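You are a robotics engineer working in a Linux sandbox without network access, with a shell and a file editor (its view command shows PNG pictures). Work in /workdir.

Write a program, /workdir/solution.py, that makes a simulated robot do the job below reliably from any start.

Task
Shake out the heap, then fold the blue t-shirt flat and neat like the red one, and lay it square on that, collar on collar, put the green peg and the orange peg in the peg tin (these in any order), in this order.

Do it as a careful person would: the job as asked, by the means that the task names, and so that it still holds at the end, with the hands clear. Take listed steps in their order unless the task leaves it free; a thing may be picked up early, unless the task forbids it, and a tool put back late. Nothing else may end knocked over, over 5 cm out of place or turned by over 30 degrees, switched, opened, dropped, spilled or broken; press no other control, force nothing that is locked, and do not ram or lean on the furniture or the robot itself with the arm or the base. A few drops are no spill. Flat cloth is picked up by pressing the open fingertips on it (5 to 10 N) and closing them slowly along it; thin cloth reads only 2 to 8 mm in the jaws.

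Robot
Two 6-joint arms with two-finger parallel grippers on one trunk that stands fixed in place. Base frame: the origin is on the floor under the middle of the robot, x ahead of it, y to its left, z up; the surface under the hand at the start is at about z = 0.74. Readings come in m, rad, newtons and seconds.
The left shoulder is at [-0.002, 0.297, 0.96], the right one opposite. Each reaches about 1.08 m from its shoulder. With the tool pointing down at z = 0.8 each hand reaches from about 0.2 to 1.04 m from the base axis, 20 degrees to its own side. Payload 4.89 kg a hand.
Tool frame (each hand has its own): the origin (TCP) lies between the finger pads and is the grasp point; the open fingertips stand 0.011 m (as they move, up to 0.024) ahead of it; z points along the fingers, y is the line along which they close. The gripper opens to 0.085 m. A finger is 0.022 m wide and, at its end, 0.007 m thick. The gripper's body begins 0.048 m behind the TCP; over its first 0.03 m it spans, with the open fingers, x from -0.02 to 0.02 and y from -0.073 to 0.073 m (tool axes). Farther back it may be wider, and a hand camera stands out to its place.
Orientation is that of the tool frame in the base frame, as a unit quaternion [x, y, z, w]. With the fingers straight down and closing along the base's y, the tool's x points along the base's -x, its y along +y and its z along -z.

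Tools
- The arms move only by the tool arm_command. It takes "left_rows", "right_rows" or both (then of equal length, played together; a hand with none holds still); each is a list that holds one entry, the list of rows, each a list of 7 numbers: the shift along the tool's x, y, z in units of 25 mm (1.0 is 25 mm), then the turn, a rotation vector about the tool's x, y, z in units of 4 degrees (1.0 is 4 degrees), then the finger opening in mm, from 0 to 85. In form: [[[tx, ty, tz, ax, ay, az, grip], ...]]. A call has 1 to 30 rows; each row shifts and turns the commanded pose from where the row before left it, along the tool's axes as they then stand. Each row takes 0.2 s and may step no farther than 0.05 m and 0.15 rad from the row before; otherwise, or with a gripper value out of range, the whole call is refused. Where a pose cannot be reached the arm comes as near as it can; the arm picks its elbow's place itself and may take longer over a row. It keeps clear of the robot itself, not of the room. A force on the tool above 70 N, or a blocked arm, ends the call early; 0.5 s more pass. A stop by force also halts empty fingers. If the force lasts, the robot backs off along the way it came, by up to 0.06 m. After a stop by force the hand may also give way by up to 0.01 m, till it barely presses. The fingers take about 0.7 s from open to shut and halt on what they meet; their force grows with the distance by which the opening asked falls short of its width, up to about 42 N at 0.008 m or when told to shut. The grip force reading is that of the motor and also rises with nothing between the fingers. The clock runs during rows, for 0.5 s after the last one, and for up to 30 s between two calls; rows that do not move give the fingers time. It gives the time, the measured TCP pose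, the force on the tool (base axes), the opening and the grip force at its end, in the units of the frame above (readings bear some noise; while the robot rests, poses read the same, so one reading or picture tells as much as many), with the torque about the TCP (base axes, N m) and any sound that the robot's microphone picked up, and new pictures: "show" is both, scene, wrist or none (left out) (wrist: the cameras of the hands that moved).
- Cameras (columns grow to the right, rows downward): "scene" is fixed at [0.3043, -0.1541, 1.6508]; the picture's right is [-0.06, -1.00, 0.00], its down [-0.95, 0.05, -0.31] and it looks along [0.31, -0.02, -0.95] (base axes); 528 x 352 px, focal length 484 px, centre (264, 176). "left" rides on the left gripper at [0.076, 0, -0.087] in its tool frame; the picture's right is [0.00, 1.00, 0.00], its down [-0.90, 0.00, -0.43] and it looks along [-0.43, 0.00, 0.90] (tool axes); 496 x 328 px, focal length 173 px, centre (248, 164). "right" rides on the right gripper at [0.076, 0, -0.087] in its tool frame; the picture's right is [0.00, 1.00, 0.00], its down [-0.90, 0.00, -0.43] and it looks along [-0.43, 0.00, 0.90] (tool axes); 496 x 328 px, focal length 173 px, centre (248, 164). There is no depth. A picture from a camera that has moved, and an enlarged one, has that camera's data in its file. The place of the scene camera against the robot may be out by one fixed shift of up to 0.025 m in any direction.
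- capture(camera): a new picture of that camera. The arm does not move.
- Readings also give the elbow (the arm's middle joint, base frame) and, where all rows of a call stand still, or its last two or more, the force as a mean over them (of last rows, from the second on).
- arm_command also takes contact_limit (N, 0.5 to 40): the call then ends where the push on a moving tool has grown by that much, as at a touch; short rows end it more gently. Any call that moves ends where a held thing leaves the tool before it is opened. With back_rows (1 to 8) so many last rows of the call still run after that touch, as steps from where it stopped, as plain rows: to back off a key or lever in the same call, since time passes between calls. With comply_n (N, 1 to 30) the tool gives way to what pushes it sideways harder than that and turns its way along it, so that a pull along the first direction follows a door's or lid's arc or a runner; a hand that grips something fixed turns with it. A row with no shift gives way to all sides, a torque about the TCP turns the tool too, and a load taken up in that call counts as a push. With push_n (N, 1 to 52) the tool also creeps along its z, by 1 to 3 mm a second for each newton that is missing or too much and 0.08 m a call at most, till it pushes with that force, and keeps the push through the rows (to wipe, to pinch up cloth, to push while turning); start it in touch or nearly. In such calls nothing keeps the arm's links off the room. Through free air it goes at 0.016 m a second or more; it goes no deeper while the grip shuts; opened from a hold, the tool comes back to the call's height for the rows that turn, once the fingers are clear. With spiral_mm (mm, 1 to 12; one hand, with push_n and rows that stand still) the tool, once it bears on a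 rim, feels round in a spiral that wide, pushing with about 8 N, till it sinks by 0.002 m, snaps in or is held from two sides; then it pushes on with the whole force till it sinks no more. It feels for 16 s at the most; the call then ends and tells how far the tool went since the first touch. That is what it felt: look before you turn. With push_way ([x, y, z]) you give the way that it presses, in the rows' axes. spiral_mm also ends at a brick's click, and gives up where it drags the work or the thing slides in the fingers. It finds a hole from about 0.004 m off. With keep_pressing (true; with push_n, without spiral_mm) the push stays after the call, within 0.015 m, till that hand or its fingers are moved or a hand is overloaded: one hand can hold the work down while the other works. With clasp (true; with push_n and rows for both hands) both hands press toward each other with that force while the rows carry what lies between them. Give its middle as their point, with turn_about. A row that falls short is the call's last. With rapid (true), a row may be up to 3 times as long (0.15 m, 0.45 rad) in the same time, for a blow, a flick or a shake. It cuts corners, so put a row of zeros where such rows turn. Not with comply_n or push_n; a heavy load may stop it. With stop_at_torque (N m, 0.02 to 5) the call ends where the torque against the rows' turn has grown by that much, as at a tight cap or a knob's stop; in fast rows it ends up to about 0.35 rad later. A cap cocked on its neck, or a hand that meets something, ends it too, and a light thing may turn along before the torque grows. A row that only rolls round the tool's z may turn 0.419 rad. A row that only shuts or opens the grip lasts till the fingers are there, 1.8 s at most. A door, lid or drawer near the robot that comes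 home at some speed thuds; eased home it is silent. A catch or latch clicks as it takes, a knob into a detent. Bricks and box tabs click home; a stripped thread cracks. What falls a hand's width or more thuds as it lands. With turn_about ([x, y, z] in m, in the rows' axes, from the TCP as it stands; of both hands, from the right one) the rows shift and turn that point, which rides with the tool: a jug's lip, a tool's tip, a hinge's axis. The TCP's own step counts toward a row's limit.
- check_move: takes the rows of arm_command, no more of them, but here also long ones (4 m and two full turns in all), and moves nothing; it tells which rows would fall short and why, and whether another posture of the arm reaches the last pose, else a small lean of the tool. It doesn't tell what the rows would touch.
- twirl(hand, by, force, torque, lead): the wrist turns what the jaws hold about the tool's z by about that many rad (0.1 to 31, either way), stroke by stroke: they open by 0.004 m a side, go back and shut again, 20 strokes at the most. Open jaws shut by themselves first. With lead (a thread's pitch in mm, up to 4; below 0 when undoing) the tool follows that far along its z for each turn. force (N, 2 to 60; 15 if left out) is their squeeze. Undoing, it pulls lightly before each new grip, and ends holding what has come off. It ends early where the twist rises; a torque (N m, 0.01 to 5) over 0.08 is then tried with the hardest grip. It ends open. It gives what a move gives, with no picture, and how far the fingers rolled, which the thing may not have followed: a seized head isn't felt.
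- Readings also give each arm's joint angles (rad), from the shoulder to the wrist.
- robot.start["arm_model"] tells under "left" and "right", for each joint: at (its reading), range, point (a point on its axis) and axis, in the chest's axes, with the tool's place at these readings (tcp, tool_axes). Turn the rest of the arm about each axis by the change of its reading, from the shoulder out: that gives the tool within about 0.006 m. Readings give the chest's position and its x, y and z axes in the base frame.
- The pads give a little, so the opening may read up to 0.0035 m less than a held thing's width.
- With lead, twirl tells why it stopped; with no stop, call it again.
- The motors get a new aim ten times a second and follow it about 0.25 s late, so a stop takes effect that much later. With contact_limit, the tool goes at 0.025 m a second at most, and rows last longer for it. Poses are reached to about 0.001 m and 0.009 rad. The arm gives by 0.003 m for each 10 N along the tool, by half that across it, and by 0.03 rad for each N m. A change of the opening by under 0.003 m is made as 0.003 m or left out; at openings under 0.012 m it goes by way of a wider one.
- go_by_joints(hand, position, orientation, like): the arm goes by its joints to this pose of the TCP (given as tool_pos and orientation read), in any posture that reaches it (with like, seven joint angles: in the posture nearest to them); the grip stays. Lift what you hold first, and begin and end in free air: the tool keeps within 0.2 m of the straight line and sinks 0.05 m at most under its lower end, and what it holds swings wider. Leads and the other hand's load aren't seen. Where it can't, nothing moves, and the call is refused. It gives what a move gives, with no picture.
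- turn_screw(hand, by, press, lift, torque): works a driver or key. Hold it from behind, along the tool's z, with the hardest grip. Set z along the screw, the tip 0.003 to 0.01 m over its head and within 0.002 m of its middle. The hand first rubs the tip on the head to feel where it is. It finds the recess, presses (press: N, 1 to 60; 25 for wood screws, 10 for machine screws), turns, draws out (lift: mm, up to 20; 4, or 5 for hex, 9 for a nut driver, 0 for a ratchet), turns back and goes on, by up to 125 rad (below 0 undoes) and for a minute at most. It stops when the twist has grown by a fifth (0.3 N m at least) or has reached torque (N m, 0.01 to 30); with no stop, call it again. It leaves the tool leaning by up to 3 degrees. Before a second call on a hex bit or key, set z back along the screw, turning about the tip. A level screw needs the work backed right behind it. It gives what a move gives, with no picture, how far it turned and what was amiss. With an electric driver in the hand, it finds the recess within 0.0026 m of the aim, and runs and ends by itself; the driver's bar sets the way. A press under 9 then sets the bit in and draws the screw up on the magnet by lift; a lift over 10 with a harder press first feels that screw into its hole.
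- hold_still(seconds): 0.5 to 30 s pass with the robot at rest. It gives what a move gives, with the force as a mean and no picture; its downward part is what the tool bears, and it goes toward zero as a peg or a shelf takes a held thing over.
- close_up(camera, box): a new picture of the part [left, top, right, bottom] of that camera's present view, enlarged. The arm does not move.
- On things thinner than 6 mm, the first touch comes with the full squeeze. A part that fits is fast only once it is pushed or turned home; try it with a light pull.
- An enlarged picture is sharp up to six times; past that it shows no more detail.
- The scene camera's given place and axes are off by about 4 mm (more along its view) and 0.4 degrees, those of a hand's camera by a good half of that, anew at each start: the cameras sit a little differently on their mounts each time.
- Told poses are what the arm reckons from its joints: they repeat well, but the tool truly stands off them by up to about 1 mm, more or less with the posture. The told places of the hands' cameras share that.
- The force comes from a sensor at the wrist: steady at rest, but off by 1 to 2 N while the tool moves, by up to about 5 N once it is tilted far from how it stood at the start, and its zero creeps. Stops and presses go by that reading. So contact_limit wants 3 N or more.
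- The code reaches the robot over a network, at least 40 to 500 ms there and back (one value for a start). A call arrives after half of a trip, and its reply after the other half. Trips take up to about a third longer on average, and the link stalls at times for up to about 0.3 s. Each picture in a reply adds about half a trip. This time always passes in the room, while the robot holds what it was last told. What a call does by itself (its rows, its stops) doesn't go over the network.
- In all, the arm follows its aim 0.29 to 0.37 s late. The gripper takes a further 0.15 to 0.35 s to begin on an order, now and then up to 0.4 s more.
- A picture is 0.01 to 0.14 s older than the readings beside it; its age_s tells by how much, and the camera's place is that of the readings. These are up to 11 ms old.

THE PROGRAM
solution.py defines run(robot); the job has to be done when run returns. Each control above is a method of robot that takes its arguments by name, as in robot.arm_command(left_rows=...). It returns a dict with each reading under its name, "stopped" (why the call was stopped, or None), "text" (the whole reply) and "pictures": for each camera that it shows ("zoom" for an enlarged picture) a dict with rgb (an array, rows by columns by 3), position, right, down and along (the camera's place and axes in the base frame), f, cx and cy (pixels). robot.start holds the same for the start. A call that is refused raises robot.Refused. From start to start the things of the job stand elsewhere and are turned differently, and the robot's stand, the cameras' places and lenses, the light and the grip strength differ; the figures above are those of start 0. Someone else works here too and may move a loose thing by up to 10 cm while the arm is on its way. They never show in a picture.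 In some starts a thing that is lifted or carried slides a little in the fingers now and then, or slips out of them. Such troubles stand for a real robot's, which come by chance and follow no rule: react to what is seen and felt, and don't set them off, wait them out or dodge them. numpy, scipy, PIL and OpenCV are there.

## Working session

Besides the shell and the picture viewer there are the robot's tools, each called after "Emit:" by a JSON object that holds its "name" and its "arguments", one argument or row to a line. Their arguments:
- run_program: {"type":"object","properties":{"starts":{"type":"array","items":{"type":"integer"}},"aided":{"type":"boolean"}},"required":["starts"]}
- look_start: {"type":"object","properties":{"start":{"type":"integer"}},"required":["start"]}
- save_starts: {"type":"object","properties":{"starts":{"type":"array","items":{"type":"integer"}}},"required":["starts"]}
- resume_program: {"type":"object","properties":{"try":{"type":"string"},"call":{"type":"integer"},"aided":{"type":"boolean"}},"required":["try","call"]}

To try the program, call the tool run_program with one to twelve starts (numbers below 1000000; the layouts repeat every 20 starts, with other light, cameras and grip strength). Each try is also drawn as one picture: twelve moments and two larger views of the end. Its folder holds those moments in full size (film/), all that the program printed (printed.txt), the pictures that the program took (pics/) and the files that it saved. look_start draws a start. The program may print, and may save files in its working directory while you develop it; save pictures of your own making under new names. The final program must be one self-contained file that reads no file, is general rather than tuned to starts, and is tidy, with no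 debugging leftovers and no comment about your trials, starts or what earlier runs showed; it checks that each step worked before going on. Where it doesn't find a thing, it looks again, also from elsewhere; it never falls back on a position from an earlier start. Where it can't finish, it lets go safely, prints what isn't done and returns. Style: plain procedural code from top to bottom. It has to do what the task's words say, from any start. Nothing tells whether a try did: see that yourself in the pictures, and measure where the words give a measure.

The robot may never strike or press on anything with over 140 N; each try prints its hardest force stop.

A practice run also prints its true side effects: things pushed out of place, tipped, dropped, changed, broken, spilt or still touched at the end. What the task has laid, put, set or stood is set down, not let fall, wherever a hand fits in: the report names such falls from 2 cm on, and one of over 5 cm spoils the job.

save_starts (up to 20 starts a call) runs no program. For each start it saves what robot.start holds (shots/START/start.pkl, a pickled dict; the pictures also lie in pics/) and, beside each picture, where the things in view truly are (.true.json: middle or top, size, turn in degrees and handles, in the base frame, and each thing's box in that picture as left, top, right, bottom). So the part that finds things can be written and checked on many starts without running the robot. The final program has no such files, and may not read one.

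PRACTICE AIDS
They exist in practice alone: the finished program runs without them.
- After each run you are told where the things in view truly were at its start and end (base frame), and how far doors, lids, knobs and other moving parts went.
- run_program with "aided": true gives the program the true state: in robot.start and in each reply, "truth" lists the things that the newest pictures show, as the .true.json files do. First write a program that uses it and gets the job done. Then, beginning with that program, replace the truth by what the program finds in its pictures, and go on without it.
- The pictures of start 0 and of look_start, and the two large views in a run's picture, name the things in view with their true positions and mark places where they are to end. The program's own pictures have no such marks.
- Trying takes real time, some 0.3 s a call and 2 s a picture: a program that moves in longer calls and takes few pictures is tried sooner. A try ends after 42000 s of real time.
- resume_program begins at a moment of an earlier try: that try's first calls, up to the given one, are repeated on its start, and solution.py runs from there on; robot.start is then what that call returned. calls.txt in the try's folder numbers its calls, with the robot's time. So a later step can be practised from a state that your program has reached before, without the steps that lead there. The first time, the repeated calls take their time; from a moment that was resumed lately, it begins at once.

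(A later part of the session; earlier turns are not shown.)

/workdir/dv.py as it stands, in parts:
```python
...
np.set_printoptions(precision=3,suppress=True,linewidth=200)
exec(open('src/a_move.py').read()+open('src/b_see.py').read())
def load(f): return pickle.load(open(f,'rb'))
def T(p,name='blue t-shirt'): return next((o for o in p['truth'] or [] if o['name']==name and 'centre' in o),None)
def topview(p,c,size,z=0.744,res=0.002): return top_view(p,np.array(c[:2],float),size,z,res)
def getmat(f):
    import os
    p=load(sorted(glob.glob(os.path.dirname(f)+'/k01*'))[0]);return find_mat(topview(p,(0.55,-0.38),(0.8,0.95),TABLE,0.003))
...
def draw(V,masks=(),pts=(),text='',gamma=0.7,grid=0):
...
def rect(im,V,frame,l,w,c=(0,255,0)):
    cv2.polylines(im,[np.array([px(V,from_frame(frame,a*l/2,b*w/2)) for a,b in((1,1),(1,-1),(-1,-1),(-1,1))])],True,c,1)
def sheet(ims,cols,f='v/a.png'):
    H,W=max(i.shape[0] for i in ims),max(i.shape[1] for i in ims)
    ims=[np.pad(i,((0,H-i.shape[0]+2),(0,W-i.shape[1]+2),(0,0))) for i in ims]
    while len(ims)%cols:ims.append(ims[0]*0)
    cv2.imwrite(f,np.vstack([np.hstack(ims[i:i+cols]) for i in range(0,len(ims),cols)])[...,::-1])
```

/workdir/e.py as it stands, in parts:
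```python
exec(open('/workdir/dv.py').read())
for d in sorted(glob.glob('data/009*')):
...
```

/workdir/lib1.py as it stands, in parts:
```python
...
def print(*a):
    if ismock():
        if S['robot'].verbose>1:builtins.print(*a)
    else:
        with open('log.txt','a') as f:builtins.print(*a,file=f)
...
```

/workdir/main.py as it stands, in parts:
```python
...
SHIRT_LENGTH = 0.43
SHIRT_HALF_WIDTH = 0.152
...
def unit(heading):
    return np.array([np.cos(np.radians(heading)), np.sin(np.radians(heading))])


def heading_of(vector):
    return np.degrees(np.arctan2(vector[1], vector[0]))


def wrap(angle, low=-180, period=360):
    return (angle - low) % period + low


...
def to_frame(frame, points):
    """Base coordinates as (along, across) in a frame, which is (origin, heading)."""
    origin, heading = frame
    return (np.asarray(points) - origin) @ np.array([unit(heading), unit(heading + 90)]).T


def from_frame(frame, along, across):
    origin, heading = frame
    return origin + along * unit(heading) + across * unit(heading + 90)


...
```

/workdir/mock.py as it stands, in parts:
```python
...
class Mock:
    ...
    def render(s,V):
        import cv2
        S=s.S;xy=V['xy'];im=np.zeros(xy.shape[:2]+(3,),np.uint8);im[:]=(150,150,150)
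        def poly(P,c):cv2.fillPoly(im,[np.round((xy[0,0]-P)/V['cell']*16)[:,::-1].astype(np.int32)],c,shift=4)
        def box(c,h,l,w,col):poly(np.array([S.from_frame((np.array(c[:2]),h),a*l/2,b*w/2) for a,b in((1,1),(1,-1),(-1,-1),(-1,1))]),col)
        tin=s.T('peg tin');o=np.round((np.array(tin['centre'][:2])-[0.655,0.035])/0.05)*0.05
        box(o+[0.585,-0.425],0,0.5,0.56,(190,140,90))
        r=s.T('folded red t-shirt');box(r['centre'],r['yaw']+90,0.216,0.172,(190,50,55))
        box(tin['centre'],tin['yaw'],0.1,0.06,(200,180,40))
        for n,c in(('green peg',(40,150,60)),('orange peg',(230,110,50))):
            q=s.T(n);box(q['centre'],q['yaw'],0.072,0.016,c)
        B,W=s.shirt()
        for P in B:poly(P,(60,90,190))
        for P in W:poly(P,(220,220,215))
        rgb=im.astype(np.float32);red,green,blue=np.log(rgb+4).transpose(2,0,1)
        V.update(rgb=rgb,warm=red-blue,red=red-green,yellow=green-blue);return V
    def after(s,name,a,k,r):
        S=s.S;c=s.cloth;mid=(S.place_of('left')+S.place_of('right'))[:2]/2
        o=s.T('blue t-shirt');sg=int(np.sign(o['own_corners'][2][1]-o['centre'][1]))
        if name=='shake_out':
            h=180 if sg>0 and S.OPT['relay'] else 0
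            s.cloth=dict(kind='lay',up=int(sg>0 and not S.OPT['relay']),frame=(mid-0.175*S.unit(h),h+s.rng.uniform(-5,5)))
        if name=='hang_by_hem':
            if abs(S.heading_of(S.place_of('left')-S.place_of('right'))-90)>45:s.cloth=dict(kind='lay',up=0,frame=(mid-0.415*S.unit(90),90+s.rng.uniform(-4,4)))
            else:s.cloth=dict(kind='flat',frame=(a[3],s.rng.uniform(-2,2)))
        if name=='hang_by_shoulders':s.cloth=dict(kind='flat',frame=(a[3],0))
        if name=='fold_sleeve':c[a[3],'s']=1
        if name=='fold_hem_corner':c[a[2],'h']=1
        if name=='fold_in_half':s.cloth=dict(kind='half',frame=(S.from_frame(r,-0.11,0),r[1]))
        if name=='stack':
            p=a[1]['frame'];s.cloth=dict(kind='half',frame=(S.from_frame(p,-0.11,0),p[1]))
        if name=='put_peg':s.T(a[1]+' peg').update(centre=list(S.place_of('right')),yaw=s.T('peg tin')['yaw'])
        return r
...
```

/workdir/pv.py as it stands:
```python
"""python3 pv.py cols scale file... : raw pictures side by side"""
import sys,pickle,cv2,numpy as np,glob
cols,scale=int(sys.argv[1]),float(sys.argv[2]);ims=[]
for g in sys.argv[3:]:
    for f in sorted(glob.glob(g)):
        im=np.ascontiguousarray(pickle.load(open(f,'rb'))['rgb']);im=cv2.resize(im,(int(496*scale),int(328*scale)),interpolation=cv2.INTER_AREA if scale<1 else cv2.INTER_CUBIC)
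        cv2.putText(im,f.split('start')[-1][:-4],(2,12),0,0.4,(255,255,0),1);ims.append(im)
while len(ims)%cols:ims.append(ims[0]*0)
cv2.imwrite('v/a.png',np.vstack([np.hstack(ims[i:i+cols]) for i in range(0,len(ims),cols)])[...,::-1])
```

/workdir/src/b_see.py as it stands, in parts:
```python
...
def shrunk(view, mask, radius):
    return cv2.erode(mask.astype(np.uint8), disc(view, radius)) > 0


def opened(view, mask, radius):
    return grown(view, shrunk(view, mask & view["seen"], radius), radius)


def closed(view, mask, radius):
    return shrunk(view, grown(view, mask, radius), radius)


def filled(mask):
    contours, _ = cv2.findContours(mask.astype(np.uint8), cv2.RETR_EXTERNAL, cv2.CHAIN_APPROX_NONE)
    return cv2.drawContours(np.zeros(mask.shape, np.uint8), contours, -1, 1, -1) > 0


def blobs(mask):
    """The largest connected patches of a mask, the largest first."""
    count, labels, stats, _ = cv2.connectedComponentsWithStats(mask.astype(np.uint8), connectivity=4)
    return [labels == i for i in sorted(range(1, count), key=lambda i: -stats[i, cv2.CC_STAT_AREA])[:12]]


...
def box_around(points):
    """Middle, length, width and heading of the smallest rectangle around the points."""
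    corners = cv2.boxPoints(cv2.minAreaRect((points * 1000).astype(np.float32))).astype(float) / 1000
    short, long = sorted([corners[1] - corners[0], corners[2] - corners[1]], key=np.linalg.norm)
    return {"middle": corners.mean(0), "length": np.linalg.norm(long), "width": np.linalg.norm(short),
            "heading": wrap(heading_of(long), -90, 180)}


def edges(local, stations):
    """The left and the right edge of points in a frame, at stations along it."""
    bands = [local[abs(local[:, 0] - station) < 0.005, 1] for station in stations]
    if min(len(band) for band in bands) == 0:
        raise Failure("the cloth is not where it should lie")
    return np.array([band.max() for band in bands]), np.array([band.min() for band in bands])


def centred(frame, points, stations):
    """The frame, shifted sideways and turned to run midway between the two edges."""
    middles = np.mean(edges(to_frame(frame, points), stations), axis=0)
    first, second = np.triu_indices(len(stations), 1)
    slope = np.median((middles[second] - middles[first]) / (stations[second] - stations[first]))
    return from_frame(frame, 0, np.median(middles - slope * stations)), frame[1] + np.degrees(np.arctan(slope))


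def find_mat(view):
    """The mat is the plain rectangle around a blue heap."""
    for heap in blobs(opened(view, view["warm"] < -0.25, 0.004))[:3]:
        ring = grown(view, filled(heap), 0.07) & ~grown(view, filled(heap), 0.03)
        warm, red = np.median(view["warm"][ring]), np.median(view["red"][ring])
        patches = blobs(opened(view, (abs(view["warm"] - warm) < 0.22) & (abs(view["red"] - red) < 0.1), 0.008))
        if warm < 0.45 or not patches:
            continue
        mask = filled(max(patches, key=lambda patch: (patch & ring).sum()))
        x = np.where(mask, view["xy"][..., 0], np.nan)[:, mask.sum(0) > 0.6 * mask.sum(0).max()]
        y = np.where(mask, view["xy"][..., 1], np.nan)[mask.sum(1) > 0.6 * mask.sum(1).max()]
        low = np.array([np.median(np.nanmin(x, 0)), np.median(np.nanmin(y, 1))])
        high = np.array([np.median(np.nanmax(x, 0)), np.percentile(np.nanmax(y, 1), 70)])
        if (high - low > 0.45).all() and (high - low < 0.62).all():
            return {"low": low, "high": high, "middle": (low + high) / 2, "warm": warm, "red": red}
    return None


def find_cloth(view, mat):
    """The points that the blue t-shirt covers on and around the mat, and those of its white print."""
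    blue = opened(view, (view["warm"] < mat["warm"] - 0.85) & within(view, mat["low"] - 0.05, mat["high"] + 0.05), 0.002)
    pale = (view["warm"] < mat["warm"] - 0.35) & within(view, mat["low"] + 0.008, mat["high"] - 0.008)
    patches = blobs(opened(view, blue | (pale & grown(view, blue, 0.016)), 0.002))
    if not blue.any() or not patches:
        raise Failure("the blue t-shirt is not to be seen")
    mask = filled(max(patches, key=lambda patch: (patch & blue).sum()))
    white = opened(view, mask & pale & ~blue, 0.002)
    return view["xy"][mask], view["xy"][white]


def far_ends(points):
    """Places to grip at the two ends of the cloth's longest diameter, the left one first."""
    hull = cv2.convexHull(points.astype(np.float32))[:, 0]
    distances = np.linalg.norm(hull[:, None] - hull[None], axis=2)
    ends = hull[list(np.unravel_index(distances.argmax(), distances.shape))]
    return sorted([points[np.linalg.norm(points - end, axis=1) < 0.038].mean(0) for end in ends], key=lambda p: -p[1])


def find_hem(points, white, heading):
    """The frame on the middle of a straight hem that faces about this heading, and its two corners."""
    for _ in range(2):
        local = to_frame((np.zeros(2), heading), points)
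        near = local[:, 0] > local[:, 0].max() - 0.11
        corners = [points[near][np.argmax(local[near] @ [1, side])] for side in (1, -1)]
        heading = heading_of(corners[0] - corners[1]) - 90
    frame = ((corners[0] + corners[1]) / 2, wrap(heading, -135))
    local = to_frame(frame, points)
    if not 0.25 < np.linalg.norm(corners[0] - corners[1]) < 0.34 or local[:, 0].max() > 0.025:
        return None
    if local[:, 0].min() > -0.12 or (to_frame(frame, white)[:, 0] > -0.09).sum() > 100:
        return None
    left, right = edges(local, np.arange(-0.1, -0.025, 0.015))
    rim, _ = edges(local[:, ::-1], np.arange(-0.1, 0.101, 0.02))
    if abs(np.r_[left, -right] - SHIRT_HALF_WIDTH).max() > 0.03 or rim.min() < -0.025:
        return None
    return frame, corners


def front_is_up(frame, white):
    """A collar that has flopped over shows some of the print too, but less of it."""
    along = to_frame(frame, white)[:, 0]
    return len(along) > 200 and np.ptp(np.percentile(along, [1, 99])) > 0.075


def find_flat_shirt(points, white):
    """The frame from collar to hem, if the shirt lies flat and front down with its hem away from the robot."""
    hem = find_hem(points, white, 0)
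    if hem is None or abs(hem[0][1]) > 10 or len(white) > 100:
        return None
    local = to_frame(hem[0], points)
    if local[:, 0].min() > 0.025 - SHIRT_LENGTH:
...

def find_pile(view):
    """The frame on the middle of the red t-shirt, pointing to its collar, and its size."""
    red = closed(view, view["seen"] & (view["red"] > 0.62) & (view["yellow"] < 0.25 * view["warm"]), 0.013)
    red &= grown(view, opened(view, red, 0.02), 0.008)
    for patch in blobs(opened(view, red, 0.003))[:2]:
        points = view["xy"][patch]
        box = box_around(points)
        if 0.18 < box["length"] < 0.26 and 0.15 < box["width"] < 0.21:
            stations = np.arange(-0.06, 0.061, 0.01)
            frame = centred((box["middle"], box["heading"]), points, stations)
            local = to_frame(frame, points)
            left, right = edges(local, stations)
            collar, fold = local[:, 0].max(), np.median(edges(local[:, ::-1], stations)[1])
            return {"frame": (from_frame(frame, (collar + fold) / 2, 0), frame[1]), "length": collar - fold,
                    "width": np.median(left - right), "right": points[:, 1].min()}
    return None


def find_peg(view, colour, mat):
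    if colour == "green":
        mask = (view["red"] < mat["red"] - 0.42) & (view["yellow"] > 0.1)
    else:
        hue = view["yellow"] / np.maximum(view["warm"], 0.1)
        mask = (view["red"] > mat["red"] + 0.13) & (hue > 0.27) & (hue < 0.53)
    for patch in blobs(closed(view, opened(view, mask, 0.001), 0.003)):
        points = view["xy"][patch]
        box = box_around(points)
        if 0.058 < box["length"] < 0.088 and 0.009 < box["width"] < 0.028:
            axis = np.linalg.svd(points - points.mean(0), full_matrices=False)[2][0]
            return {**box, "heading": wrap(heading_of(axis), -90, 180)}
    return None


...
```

View /workdir/v/a.png

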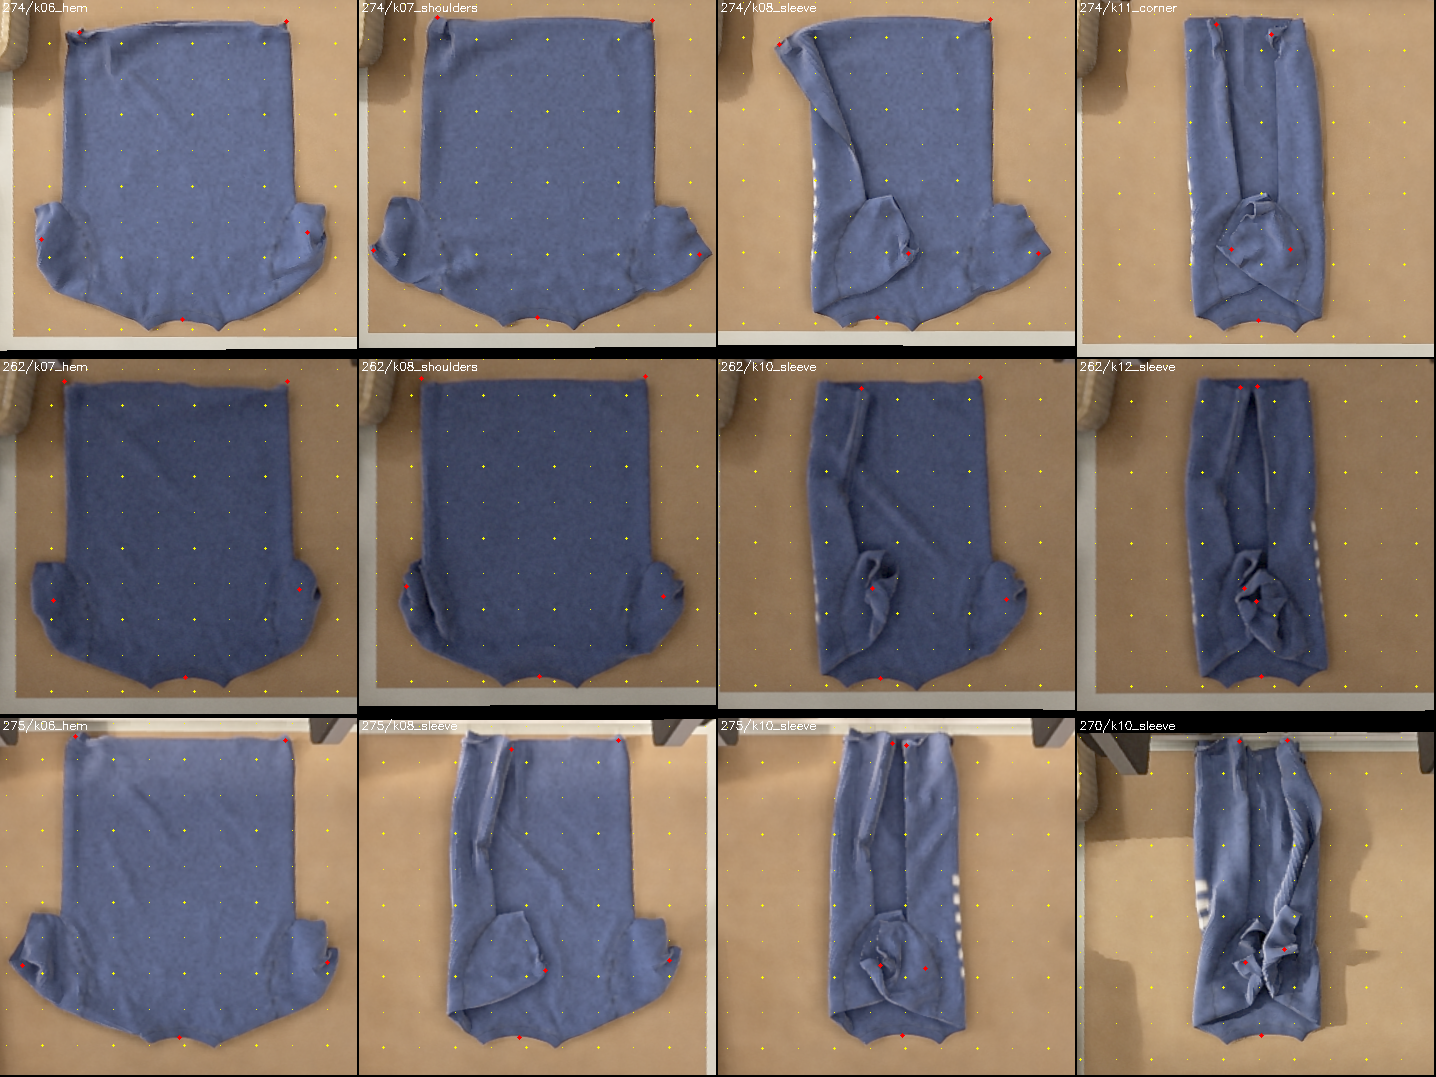

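```bash
cd /workdir && cat > t.py <<'E'
exec(open('/workdir/dv.py').read())
ims=[]
for s in('262','270','274'):
    f=glob.glob(f'data/010_start{s}/k*_end.pkl')[0];M=getmat(f);p=load(f);r=T(p,'folded red t-shirt');F=(np.array(r['centre'][:2]),r['yaw']+90);o=T(p)
    print({k:v for k,v in o.items() if k not in('box','own_corners')});print({k:v for k,v in r.items()})
    for z in(0.79,0.80):
        V=topview(p,F[0],(0.34,0.34),z,0.001)
        m=blobs(opened(V,closed(V,V['warm']<M['warm']-0.85,0.012),0.004))[0];L=to_frame(F,V['xy'][filled(m)])
        l,rr=edges(L,np.arange(-0.1,0.081,0.03));print(s,z,'along',L[:,0].min().round(3),L[:,0].max().round(3),'left',l,'right',rr)
    im=draw(V,[m],o['own_corners']+[o['neck']],s);rect(im,V,F,0.229,0.189,(0,255,255));ims.append(im)
sheet(ims,3)
E
python3 t.py
```

```text
{'name': 'blue t-shirt', 'centre': [0.39, -0.018, 0.795], 'corners': [[0.289, 0.075, 0.795], [0.29, -0.108, 0.791], [0.507, -0.115, 0.794], [0.498, 0.076, 0.785]], 'top_z': 0.82, 'lies_open': 0.29, 'neck': [0.506, -0.019, 0.783]}
{'name': 'folded red t-shirt', 'centre': [0.413, -0.013, 0.771], 'size': [0.189, 0.229, 0.021], 'yaw': -90.0, 'tilt': 0, 'foot_top_z': [0.761, 0.782]}
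262 0.79 along -0.137 0.105 left [0.085 0.086 0.085 0.088 0.092 0.092 0.088] right [-0.093 -0.089 -0.088 -0.093 -0.099 -0.101 -0.103]
262 0.8 along -0.134 0.102 left [0.084 0.084 0.083 0.086 0.09  0.089 0.086] right [-0.091 -0.088 -0.087 -0.091 -0.097 -0.099 -0.1  ]
{'name': 'blue t-shirt', 'centre': [0.325, 0.134, 0.795], 'corners': [[0.228, 0.216, 0.787], [0.235, 0.021, 0.792], [0.455, 0.061, 0.789], [0.432, 0.23, 0.763]], 'top_z': 0.821, 'lies_open': 0.31, 'neck': [0.448, 0.114, 0.783]}
{'name': 'folded red t-shirt', 'centre': [0.351, 0.117, 0.771], 'size': [0.189, 0.229, 0.021], 'yaw': -87.0, 'tilt': 0, 'foot_top_z': [0.761, 0.782]}
270 0.79 along -0.127 0.108 left [0.101 0.103 0.104 0.108 0.112 0.111 0.099] right [-0.099 -0.097 -0.085 -0.084 -0.085 -0.086 -0.081]
270 0.8 along -0.124 0.105 left [0.098 0.1   0.101 0.105 0.109 0.108 0.096] right [-0.096 -0.095 -0.084 -0.082 -0.083 -0.084 -0.077]
{'name': 'blue t-shirt', 'centre': [0.389, -0.012, 0.795], 'corners': [[0.288, 0.081, 0.796], [0.283, -0.102, 0.802], [0.5, -0.11, 0.79], [0.49, 0.098, 0.774]], 'top_z': 0.817, 'lies_open': 0.31, 'neck': [0.507, -0.012, 0.783]}
{'name': 'folded red t-shirt', 'centre': [0.414, -0.01, 0.771], 'size': [0.189, 0.229, 0.021], 'yaw': -89.0, 'tilt': 0, 'foot_top_z': [0.761, 0.782]}
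274 0.79 along -0.123 0.103 left [0.091 0.089 0.096 0.101 0.105 0.107 0.099] right [-0.093 -0.095 -0.099 -0.104 -0.105 -0.105 -0.104]
274 0.8 along -0.121 0.1 left [0.09  0.088 0.093 0.099 0.103 0.104 0.095] right [-0.09  -0.091 -0.097 -0.102 -0.102 -0.103 -0.101]
```

View /workdir/v/a.png

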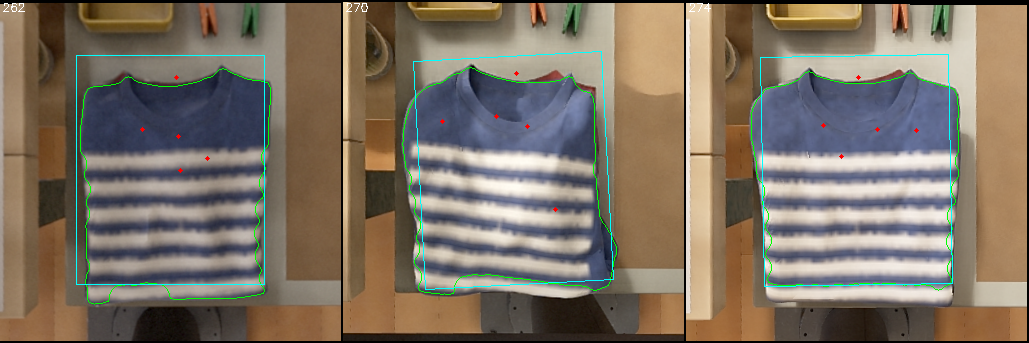

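```bash
cd /workdir && grep -B8 'passed its limit' data/010_start261/log.txt | head -9 | cut -c1-200;  grep -E 'put_peg|find_tin|find_peg' data/010_start274/log.txt | sed 's/np.float64//g;s/array//g' | sed -E 's/([0-9]\.[0-9]{3})[0-9]+/\1/g' | cut -c1-170; for s in 262 270 273; do grep -E '^[0-9]+ put_peg t' data/010_start$s/log.txt | cut -c1-170 | sed -n '4p;10p'; done; python3 pv.py 4 0.7 'data/010*274/k1[6-9]*' 'data/010*274/k2*' 'data/010*261/k0[79]*'
```

```text
32 shake_out t=110.1 l:[ 0.366 -0.111  0.763] F[ 0 -1  0] o=5.1 r:[ 0.366 -0.496  0.762] F[2 1 0] o=3.6  
     front_is_up -> True
    scene says True
34 shake_out/release t=113.1 l:[ 0.365 -0.091  0.843] F[0 0 0] o=30.0 r:[ 0.366 -0.516  0.842] F[ 0  0 -1] o=29.7  
35 look t=116.4 l:[0.501 0.177 1.021] F[1 0 0] o=36.0 r:[ 0.541 -0.322  1.132] F[ 0  0 -1] o=84.9  
    seen lay1 top 0.779 open 0.46
     find_flat_shirt -> None
37 shake_out/pinch t=121.8 l:[ 0.624 -0.191  0.749] F[1 0 1] o=39.9 r:[ 0.354 -0.504  0.75 ] F[1 0 1] o=39.6  
38 shake_out/pinch t=125.8 l:[ 0.624 -0.194  0.743] F[1 0 1] o=3.9 r:[ 0.355 -0.502  0.742] F[1 0 0] o=3.3  stopped in row 9 (right hand): the force on the tool passed its limit at 70 N (the readings 
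79 put_peg/look t=266.7 l:[0.618 0.451 1.02 ] F[-1 -1  1] o=36.4 r:[ 0.674 -0.036  0.933] F[1 0 0] o=85.3  
     find_tin -> None
81 put_peg/look t=269.1 l:[0.618 0.449 1.02 ] F[0 0 0] o=36.4 r:[ 0.673 -0.037  1.016] F[1 0 0] o=85.3  
     find_tin -> {'middle': ([0.606, 0.035]), 'length': (0.103), 'width': (0.070), 'heading': (-90.0)}
83 put_peg/look t=271.5 l:[0.617 0.45  1.02 ] F[0 0 0] o=36.4 r:[ 0.673 -0.037  0.93 ] F[ 1  0 -1] o=85.3  
     find_peg -> {'middle': ([ 0.602, -0.105]), 'length': (0.072), 'width': (0.019), 'heading': (-6.020)}
85 put_peg t=274.9 r:[ 0.602 -0.107  0.747] F[0 0 1] o=34.4  
86 put_peg t=278.0 r:[ 0.602 -0.107  0.747] F[0 0 1] o=15.3  
87 put_peg t=282.6 r:[0.616 0.035 0.79 ] F[1 0 1] o=15.3  
88 put_peg t=284.9 r:[0.616 0.036 0.766] F[0 0 2] o=15.3  stopped in row 1 (right hand): the force on the tool changed by as much as was asked; the commanded pose now lie
89 put_peg t=287.3 r:[0.616 0.036 0.766] F[0 0 1] o=22.0  
90 put_peg t=288.9 r:[0.615 0.035 0.825] F[ 0  1 -1] o=22.4  
91 put_peg/look t=292.8 l:[0.618 0.451 1.02 ] F[0 0 0] o=36.4 r:[ 0.674 -0.036  0.932] F[0 0 1] o=85.3  
     find_tin -> None
93 put_peg/look t=296.1 l:[0.618 0.45  1.021] F[-1  0  0] o=36.4 r:[ 0.673 -0.038  1.017] F[0 0 0] o=85.3  
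     find_tin -> None
95 put_peg/look t=299.5 l:[0.618 0.45  1.02 ] F[-1  0  0] o=36.4 r:[0.675 0.062 1.017] F[1 0 0] o=85.3  
     find_tin -> {'middle': ([0.607, 0.035]), 'length': (0.103), 'width': (0.067), 'heading': (-90.0)}
97 put_peg/look t=302.9 l:[0.618 0.45  1.02 ] F[ 0 -1  1] o=36.4 r:[ 0.672 -0.035  0.929] F[1 0 0] o=85.3  
     find_peg -> {'middle': ([ 0.606, -0.058]), 'length': (0.072), 'width': (0.017), 'heading': (1.673)}
99 put_peg t=306.9 r:[ 0.606 -0.058  0.747] F[1 0 1] o=34.4  
100 put_peg t=309.7 r:[ 0.606 -0.058  0.747] F[0 0 0] o=15.3  
101 put_peg t=313.6 r:[0.599 0.036 0.789] F[ 1  0 -1] o=15.3  
102 put_peg t=315.9 r:[0.598 0.036 0.766] F[0 0 2] o=15.3  stopped in row 1 (right hand): the force on the tool changed by as much as was asked; the commanded pose now li
103 put_peg t=318.3 r:[0.598 0.036 0.766] F[0 0 0] o=22.4  
104 put_peg t=319.9 r:[0.598 0.035 0.825] F[1 0 0] o=22.4  
94 put_peg t=308.5 r:[0.611 0.033 0.754] F[0 0 1] o=15.4  
104 put_peg t=329.9 r:[0.596 0.035 0.767] F[0 0 2] o=15.4  stopped in row 1 (right hand): the force on the tool changed by as much as was asked; the commanded pose now li
77 put_peg t=250.4 r:[0.564 0.179 0.754] F[1 1 1] o=15.2  
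87 put_peg t=273.5 r:[0.549 0.18  0.767] F[-1  1  2] o=15.2  stopped in row 1 (right hand): the force on the tool changed by as much as was asked; the commanded pose now 
84 put_peg t=265.4 r:[0.582 0.036 0.768] F[ 0 -2  0] o=15.2  stopped in row 1 (right hand): the force on the tool changed by as much as was asked; the commanded pose now 
94 put_peg t=286.6 r:[0.566 0.034 0.763] F[0 0 2] o=15.2  stopped in row 1 (right hand): the force on the tool changed by as much as was asked; the commanded pose now lie
```

View /workdir/v/a.png

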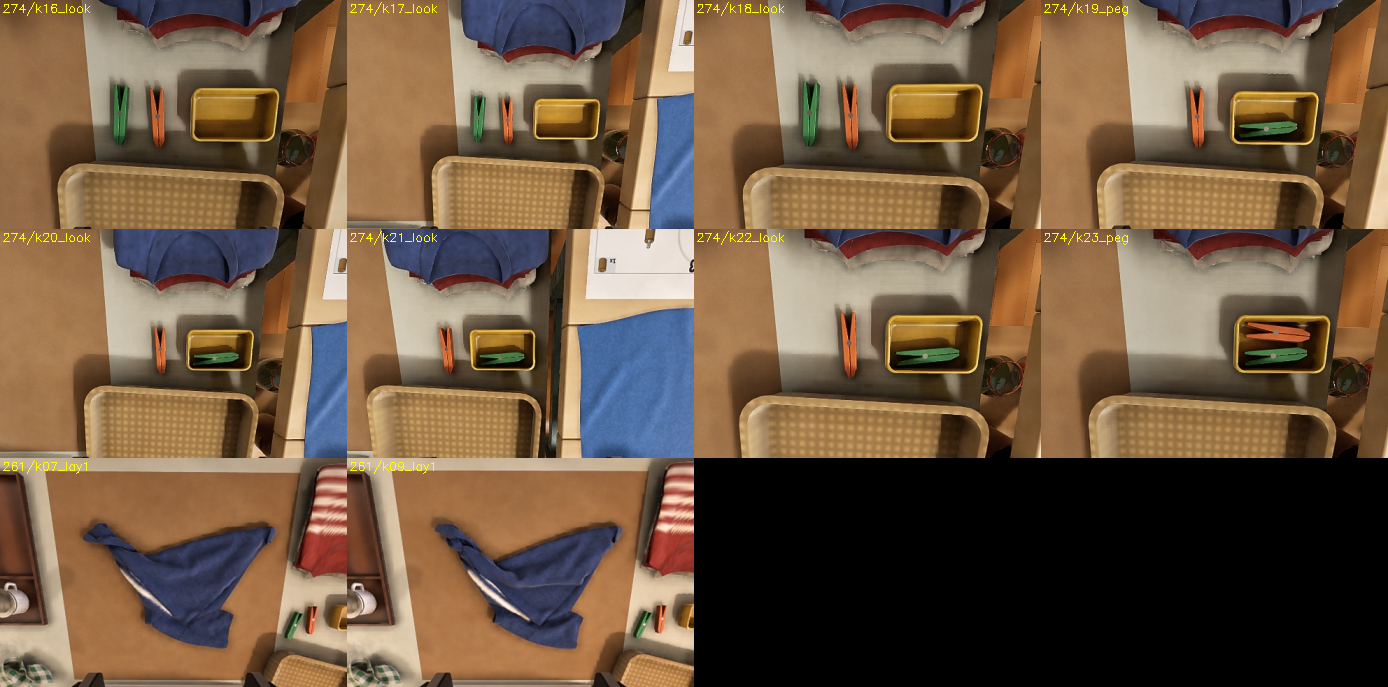

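```bash
cd /workdir && cat > t.py <<'E'
exec(open('/workdir/dv.py').read())
ims=[]
for f in sorted(glob.glob('data/010*/k04_scene.pkl')):
    M=getmat(f);p=load(f);V=topview(p,M['middle'],(0.54,0.62),0.745,0.002);P,W=find_cloth(V,M)
    a=W[:,0]-M['middle'][0];mid=W[abs(W[:,1]-np.median(W[:,1]))<0.06]
    print(f[14:17],len(W),np.percentile(a,[1,10,50,90,99]),'hem',(np.percentile(P[:,0],99.5)-M['middle'][0]).round(3),len(mid))
    ims.append(draw(V,[W],[],f[14:17])[40:240,30:280])
sheet(ims,5)
for f in sorted(glob.glob('data/010*/k05_lay1.pkl')+glob.glob('data/010*/k04_lay1.pkl')+glob.glob('data/009*/k*_lay1.pkl')):
    M=getmat(f);p=load(f);V=topview(p,M['middle'],(0.54,0.62),0.745,0.002);P,W=find_cloth(V,M)
    h=find_hem(P,W,0) or find_hem(P,W,180)
    if h: print(f[14:17],len(W),round(h[0][1]),np.percentile(to_frame(h[0],W)[:,0],[1,10,50,90,99]))
E
python3 t.py; grep -h -A1 'shake_out t' data/010*/log.txt | grep -c changed
```

```text
261 3548 [-0.142 -0.126 -0.1   -0.064  0.13 ] hem 0.13 1064
262 3614 [-0.148 -0.14  -0.102 -0.056 -0.05 ] hem 0.138 1958
263 3739 [-0.136 -0.128 -0.092 -0.046 -0.038] hem 0.146 2029
264 3810 [-0.15  -0.142 -0.102 -0.056  0.118] hem 0.136 2176
270 2070 [-0.145 -0.124 -0.096  0.046  0.136] hem 0.136 620
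273 2982 [-0.134 -0.126 -0.1   -0.072  0.126] hem 0.126 1175
274 2147 [-0.132 -0.122 -0.102 -0.078 -0.069] hem 0.134 1066
275 2180 [-0.138 -0.126 -0.108 -0.082 -0.076] hem 0.142 927
276 1775 [-0.122 -0.114 -0.092 -0.066 -0.056] hem 0.146 928
277 3859 [-0.148 -0.124 -0.086 -0.044 -0.035] hem 0.152 1761
240 3775 1 [-0.301 -0.286 -0.243 -0.198 -0.19 ]
245 3614 -1 [-0.29  -0.275 -0.238 -0.193 -0.186]
246 1799 2 [-0.279 -0.271 -0.257 -0.233 -0.229]
247 1785 -3 [-0.257 -0.246 -0.227 -0.208 -0.2  ]
249 1737 2 [-0.273 -0.266 -0.252 -0.228 -0.224]
252 2229 -4 [-0.267 -0.257 -0.236 -0.211 -0.203]
253 2153 -4 [-0.262 -0.252 -0.23  -0.204 -0.195]
255 1859 -2 [-0.269 -0.258 -0.242 -0.219 -0.213]
256 1708 -3 [-0.264 -0.254 -0.233 -0.215 -0.209]
257 3297 4 [-0.271 -0.26  -0.225 -0.183 -0.176]
258 1776 1 [-0.275 -0.268 -0.249 -0.231 -0.226]
259 3658 5 [-0.299 -0.282 -0.245 -0.199 -0.191]
262 1750 182 [-0.273 -0.267 -0.245 -0.23  -0.227]
263 1812 182 [-0.282 -0.274 -0.256 -0.236 -0.227]
264 1794 180 [-0.276 -0.264 -0.248 -0.228 -0.222]
270 1648 -2 [-0.271 -0.259 -0.243 -0.223 -0.217]
271 3298 -1 [-0.289 -0.273 -0.237 -0.195 -0.188]
273 2035 -5 [-0.264 -0.253 -0.231 -0.209 -0.202]
274 1693 -3 [-0.258 -0.247 -0.225 -0.206 -0.2  ]
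275 1750 2 [-0.271 -0.261 -0.247 -0.224 -0.22 ]
277 1741 182 [-0.272 -0.263 -0.244 -0.226 -0.218]
0
```

View /workdir/v/a.png

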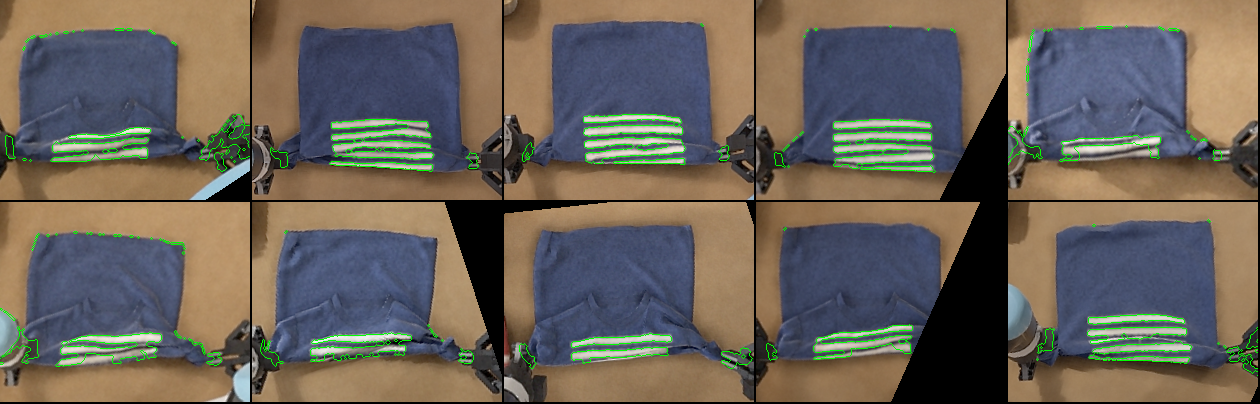

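```bash
cd /workdir && cp -r src src_r5 && python3 - <<'E'
s=open('src/b_see.py').read()
def sub(a,b,new):
    global s
    i=s.index(a);j=s.index(b,i) if b else len(s);s=s[:i]+new+s[j:]
s=s.replace("if warm < 0.45 or not patches:","if warm - np.median(view[\"warm\"][heap]) < 0.85 or not patches:")
s=s.replace("""    white = opened(view, mask & pale & ~blue, 0.002)
""","""    white = opened(view, shrunk(view, mask, 0.006) & pale & ~blue, 0.002)
""")
sub("def far_ends","def find_pile",'''def far_ends(points):
    """Two places to lift the cloth by, the left one first.

    For a heap they are the ends of its longest diameter. That of a spread shirt is a diagonal,
    by which it would hang askew, so one end gives way to the corner farthest from it.
    """
    hull = cv2.convexHull(points.astype(np.float32))[:, 0]
    distances = np.linalg.norm(hull[:, None] - hull[None], axis=2)
    ends = hull[list(np.unravel_index(distances.argmax(), distances.shape))]
    if distances.max() > 0.42:
        apex = hull[abs((hull - ends[0]) @ unit(heading_of(ends[1] - ends[0]) + 90)).argmax()]
        ends = [apex, max(ends, key=lambda end: abs(end[1] - apex[1]))]
    return sorted([points[np.linalg.norm(points - end, axis=1) < 0.038].mean(0) for end in ends], key=lambda p: -p[1])


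def find_hem(points, white, heading):
    """The frame on the middle of a straight hem that faces about this heading."""
    for _ in range(2):
        local = to_frame((np.zeros(2), heading), points)
        near = local[:, 0] > local[:, 0].max() - 0.07
        corners = [points[near][np.argmax(local[near] @ [1.2, side])] for side in (1, -1)]
        heading = heading_of(corners[0] - corners[1]) - 90
    if not 0.22 < np.linalg.norm(corners[0] - corners[1]) < 0.34:
        return None
    frame = ((corners[0] + corners[1]) / 2, heading)
    across = np.arange(-0.1, 0.101, 0.02)
    rim, _ = edges(to_frame(frame, points)[:, ::-1], across)
    slope, offset = np.polyfit(across, rim, 1)
    frame = (from_frame(frame, offset, 0), wrap(heading - np.degrees(slope), -135))
    local = to_frame(frame, points)
    if abs(rim - offset - slope * across).max() > 0.015 or local[:, 0].max() > 0.025 or local[:, 0].min() > -0.12:
        return None
    left, right = edges(local, np.arange(-0.025, -0.101, -0.015))
    middle = (left[0] + right[0]) / 2
    if left[0] - right[0] > 0.345 or min(left[1:].min() - middle, middle - right[1:].max()) < SHIRT_HALF_WIDTH - 0.025:
        return None
    if (to_frame(frame, white)[:, 0] > -0.09).sum() > 100:
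        return None
    return from_frame(frame, 0, middle), frame[1]


def front_is_up(frame, white):
    """A collar that has flopped over the back shows some of the print too, but less of it."""
    local = to_frame(frame, white)
    along = local[abs(local[:, 1]) < 0.05, 0]
    return len(along) > 200 and np.ptp(np.percentile(along, [3, 97])) > 0.07


def find_back(points, white, hem):
    """The frame from collar to hem, if the shirt lies on its front with its hem away from the robot."""
    if abs(hem[1]) > 12 or len(white) > 100 or to_frame(hem, points)[:, 0].min() > 0.07 - SHIRT_LENGTH:
        return None
    frame = centred(hem, points, np.arange(-0.2, -0.025, 0.015))
    local = to_frame(frame, points)
    top = local[:, 0].min()
    neck = from_frame(frame, top, np.clip(local[local[:, 0] < top + 0.035, 1].mean() / 2, -0.012, 0.012))
    return neck, heading_of(frame[0] - neck)


def lies_flat(frame, points):
    local = to_frame(frame, points)
    if local[:, 0].max() < SHIRT_LENGTH - 0.025 or abs(local[local[:, 0] < 0.035, 1].mean()) > 0.015:
        return False
    left, right = edges(local, np.arange(0.08, 0.4, 0.02))
    return min(left.min(), -right.max()) > SHIRT_HALF_WIDTH - 0.02


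def sleeve_tip(frame, points, side):
    """The outermost point of a sleeve, as (along, outward)."""
    local = to_frame(frame, points) * [1, side]
    local = local[local[:, 0] < 0.21]
    return local[np.argmax(local @ [-0.15, 1])]


def hem_corner(frame, points, side):
    """A corner of the hem, as (along, outward)."""
    local = to_frame(frame, points) * [1, side]
    local = local[local[:, 0] > 0.28]
    return local[np.argmax(local @ [0.6, 1])]


def inside_edge(frame, points, across, inset):
    """The point that lies inset inside the cloth's edge at the frame's low end."""
    _, low = edges(to_frame(frame, points)[:, ::-1], [across])
    return from_frame(frame, low[0] + inset, across)


def measure_bundle(frame, points):
    """The frame on the middle of the bundle's fold, pointing to its collar, its size and what sticks out."""
    stations = to_frame(frame, points)[:, 0].min() + np.arange(0.03, 0.17, 0.01)
    frame = centred(frame, points, stations)
    local = to_frame(frame, points)
    left, right = edges(local, stations)
    across = np.arange(-0.06, 0.061, 0.01)
    slope, fold = np.polyfit(across, edges(local[:, ::-1], across)[1], 1)
    width = np.median(left - right)
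    return {"frame": (from_frame(frame, fold, 0), frame[1] - np.degrees(slope) / 2), "width": width,
            "length": local[:, 0].max() - fold, "excess": abs(local[:, 1]).max() - width / 2, "askew": np.degrees(slope)}


def red_cloth(view):
    return view["seen"] & (view["red"] > 0.62) & (view["yellow"] < 0.25 * view["warm"])


''')
s=s.replace("""    red = closed(view, view["seen"] & (view["red"] > 0.62) & (view["yellow"] < 0.25 * view["warm"]), 0.013)
""","""    red = closed(view, red_cloth(view), 0.013)
""")
sub("def find_peg",None,'''def find_stacked(view, mat, pile):
    """The frame on the fold of the blue t-shirt on the pile, and whether it covers the red one squarely."""
    patches = blobs(opened(view, closed(view, view["warm"] < mat["warm"] - 0.85, 0.012), 0.004))
    if not patches:
        return None
    points = view["xy"][patches[0]]
    local = to_frame(pile["frame"], points)
    stations = local[:, 0].max() - np.arange(0.04, 0.18, 0.01)
    frame = centred(pile["frame"], points, stations)
    collar = (from_frame(frame, to_frame(frame, points)[:, 0].max(), 0), frame[1])
    offsets = [local[:, 0].max() - pile["length"] / 2, *np.mean(edges(local, stations), axis=0)]
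    showing = opened(view, red_cloth(view), 0.003).sum() * view["cell"]**2
    return collar, max(np.abs(offsets)) < 0.022 and showing < 0.004


def peg_colour(view, colour, mat):
    if colour == "green":
        mask = (view["red"] < mat["red"] - 0.42) & (view["yellow"] > 0.1)
    else:
        hue = view["yellow"] / np.maximum(view["warm"], 0.1)
        mask = (view["red"] > mat["red"] + 0.13) & (hue > 0.27) & (hue < 0.53)
    return opened(view, mask, 0.001)


def find_peg(view, colour, mat, tin):
    """The box around a peg, and whether it lies in the tin."""
    mask = peg_colour(view, colour, mat)
    inside = (abs(to_frame((tin["middle"], tin["heading"]), view["xy"])) < [tin["length"] / 2, tin["width"] / 2]).all(-1)
    for patch in blobs(closed(view, mask & ~inside, 0.003)):
        points = view["xy"][patch]
        box = box_around(points)
        if 0.058 < box["length"] < 0.088 and 0.009 < box["width"] < 0.028:
            axis = np.linalg.svd(points - points.mean(0), full_matrices=False)[2][0]
            return {**box, "heading": wrap(heading_of(axis), -90, 180), "in_tin": False}
    if (mask & inside).sum() * view["cell"]**2 > 0.0002:
        return {"in_tin": True}
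    return None


def find_tin(view, mat):
    """The box around the tin's rim. The strictest test of its yellow comes first, to leave out its shadow."""
    for margin in (0.55, 0.4, 0.25):
        mask = (view["yellow"] > mat["warm"] - mat["red"] + margin) & (view["red"] < 0.55 * view["yellow"])
        for patch in blobs(opened(view, filled(closed(view, mask & view["seen"], 0.002)), 0.006)):
            box = box_around(view["xy"][patch])
            if 0.093 < box["length"] < 0.12 and 0.055 < box["width"] < 0.075:
                return box
    return None
''')
open('src/b_see.py','w').write(s)
E
cat > e.py <<'E'
exec(open('/workdir/dv.py').read())
import sys
what=sys.argv[1];G=lambda *g:sorted(f for x in g for f in glob.glob('data/'+x+'.pkl'))
mats={}
def gm(f):
    d=f.rsplit('/',1)[0]
    if d not in mats:mats[d]=getmat(f)
    return mats[d]
if what=='hem':
  for f in G(*sys.argv[2:]):
    M=gm(f);p=load(f);V=topview(p,M['middle'],(0.54,0.62));P,W=find_cloth(V,M);o=T(p);s=f[14:-4]+' '
    c=np.array(o['own_corners'])[:2,:2]
    for h in(0,90,180):
        try:x=find_hem(P,W,h)
        except Failure:s+=f'[{h} exc]';continue
        if x:
            s+=f"[{x[1]:.0f} {'UP' if front_is_up(x,W) else 'dn'} err{np.round(to_frame(x,c.mean(0))*1000).astype(int)}"
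            F=find_back(P,W,x)
            if F:s+=f" back{np.round(to_frame(F,o['neck'][:2])*1000).astype(int)} flat={lies_flat(F,P)} tips {sleeve_tip(F,P,1)[1]:.3f} {sleeve_tip(F,P,-1)[1]:.3f}"
            s+=']'
    print(s)
if what=='scene':
  for f in G(*sys.argv[2:]):
    M=gm(f);p=load(f);P,W=find_cloth(topview(p,M['middle'],(0.54,0.62),0.745),M);F=(M['middle']+[0,0.02],0);L=to_frame(F,W);a=L[abs(L[:,1])<0.05,0]
    print(f[14:-4],front_is_up(F,W),len(a),np.ptp(np.percentile(a,[3,97])).round(3))
if what=='peg':
  for f in G(*sys.argv[2:]):
    p=load(f);M=gm(f);s=f[14:-4]
    if not T(p,'peg tin') or not T(p,'green peg'):continue
    V=topview(p,M['middle']+[0.08,0.39],(0.3,0.36),0.775,0.001);tin=find_tin(V,M)
    for n in('peg tin','green peg','orange peg'):
        o=T(p,n)
        if n=='peg tin':b=tin
        elif tin:b=find_peg(topview(p,M['middle']+[0.08,0.39],(0.3,0.36),0.752,0.001),n.split()[0],M,tin)
        s+=' | '+('None' if b is None else 'IN' if b.get('in_tin') else f"{np.round((b['middle']-o['centre'][:2])*1000)} {wrap(b['heading']-o['yaw'],-90,180):.0f} {b['length']:.3f} {b['width']:.3f}")
    print(s)
E
python3 e.py scene '010*/k04_scene' | tr '\n' ';'; echo; python3 e.py hem '010*/k0[45]_lay1' '010*/k0[567]_hem' '010*/*shoulders' '009*/*lay1' | paste - - | cut -c1-200
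```

```text
261/k04_scene False 829 0.052;262/k04_scene True 1457 0.084;263/k04_scene True 1631 0.084;264/k04_scene True 1698 0.084;270/k04_scene False 262 0.012;273/k04_scene False 859 0.044;274/k04_scene False 790 0.038;275/k04_scene False 645 0.036;276/k04_scene False 568 0.038;277/k04_scene False 1317 0.07;
240/k04_lay1 [2 UP err[-9 -2]]	245/k04_lay1 [0 UP err[-6  2]]
246/k04_lay1 [1 dn err[-9 -1]]	247/k04_lay1 [-2 dn err[-5 -1]]
249/k04_lay1 [1 dn err[-4 -3]][81 dn err[-149 -163]]	252/k04_lay1 [-2 dn err[-11  -2]]
253/k04_lay1 [-3 dn err[-6 -8]]	255/k04_lay1 [-1 dn err[-4 -6]]
256/k04_lay1 [-2 dn err[-8 -4]]	257/k04_lay1 [3 UP err[-19  -3]]
258/k04_lay1 [1 dn err[-7 -1]]	259/k04_lay1 [8 UP err[-4  0]]
261/k05_lay1 [3 dn err[-21  -7]][85 dn err[-160 -137]]	262/k05_lay1 [182 dn err[-19  -5]]
262/k06_hem [87 dn err[ 1 -5]]	262/k07_hem [-2 dn err[1 2] back[16 -3] flat=True tips 0.211 0.195][179 dn err[-418   -3]]
262/k08_shoulders [0 dn err[1 1] back[16  1] flat=True tips 0.199 0.203][179 dn err[-421   -7]]	263/k05_lay1 [182 dn err[-5 -3]]
263/k06_hem [88 dn err[-7  2]][173 dn err[-147 -153]]	263/k07_hem 
264/k05_lay1 [181 dn err[-3 -5]]	264/k06_hem [90 dn err[0 1]]
270/k05_lay1 [1 dn err[-1  5]]	270/k06_hem [1 dn err[6 4] back[13  4] flat=True tips 0.234 0.194]
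271/k04_lay1 [-0 UP err[-8  2]]	271/k05_hem [94 UP err[-2 -1]]
273/k05_lay1 [-4 dn err[-12  -5]]	273/k06_hem [-1 dn err[-5 -4] back[14 -3] flat=True tips 0.211 0.215]
274/k05_lay1 [-2 dn err[-8 -5]]	274/k06_hem [3 dn err[-7 -7] back[16 -1] flat=True tips 0.201 0.205]
274/k07_shoulders [1 dn err[-2 -7] back[15 -2] flat=True tips 0.233 0.245]	275/k05_lay1 [3 dn err[-3 -8]]
275/k06_hem [-0 dn err[ 0 -2] back[15  3] flat=True tips 0.242 0.222]	276/k05_lay1 [1 dn err[-11   4]]
276/k06_hem [2 dn err[-5 10] back[14 -7] flat=True tips 0.205 0.194]	277/k05_lay1 [182 dn err[-5 -6]]
277/k06_hem [87 dn err[-4 -2]][168 dn err[-141 -158]]	
```

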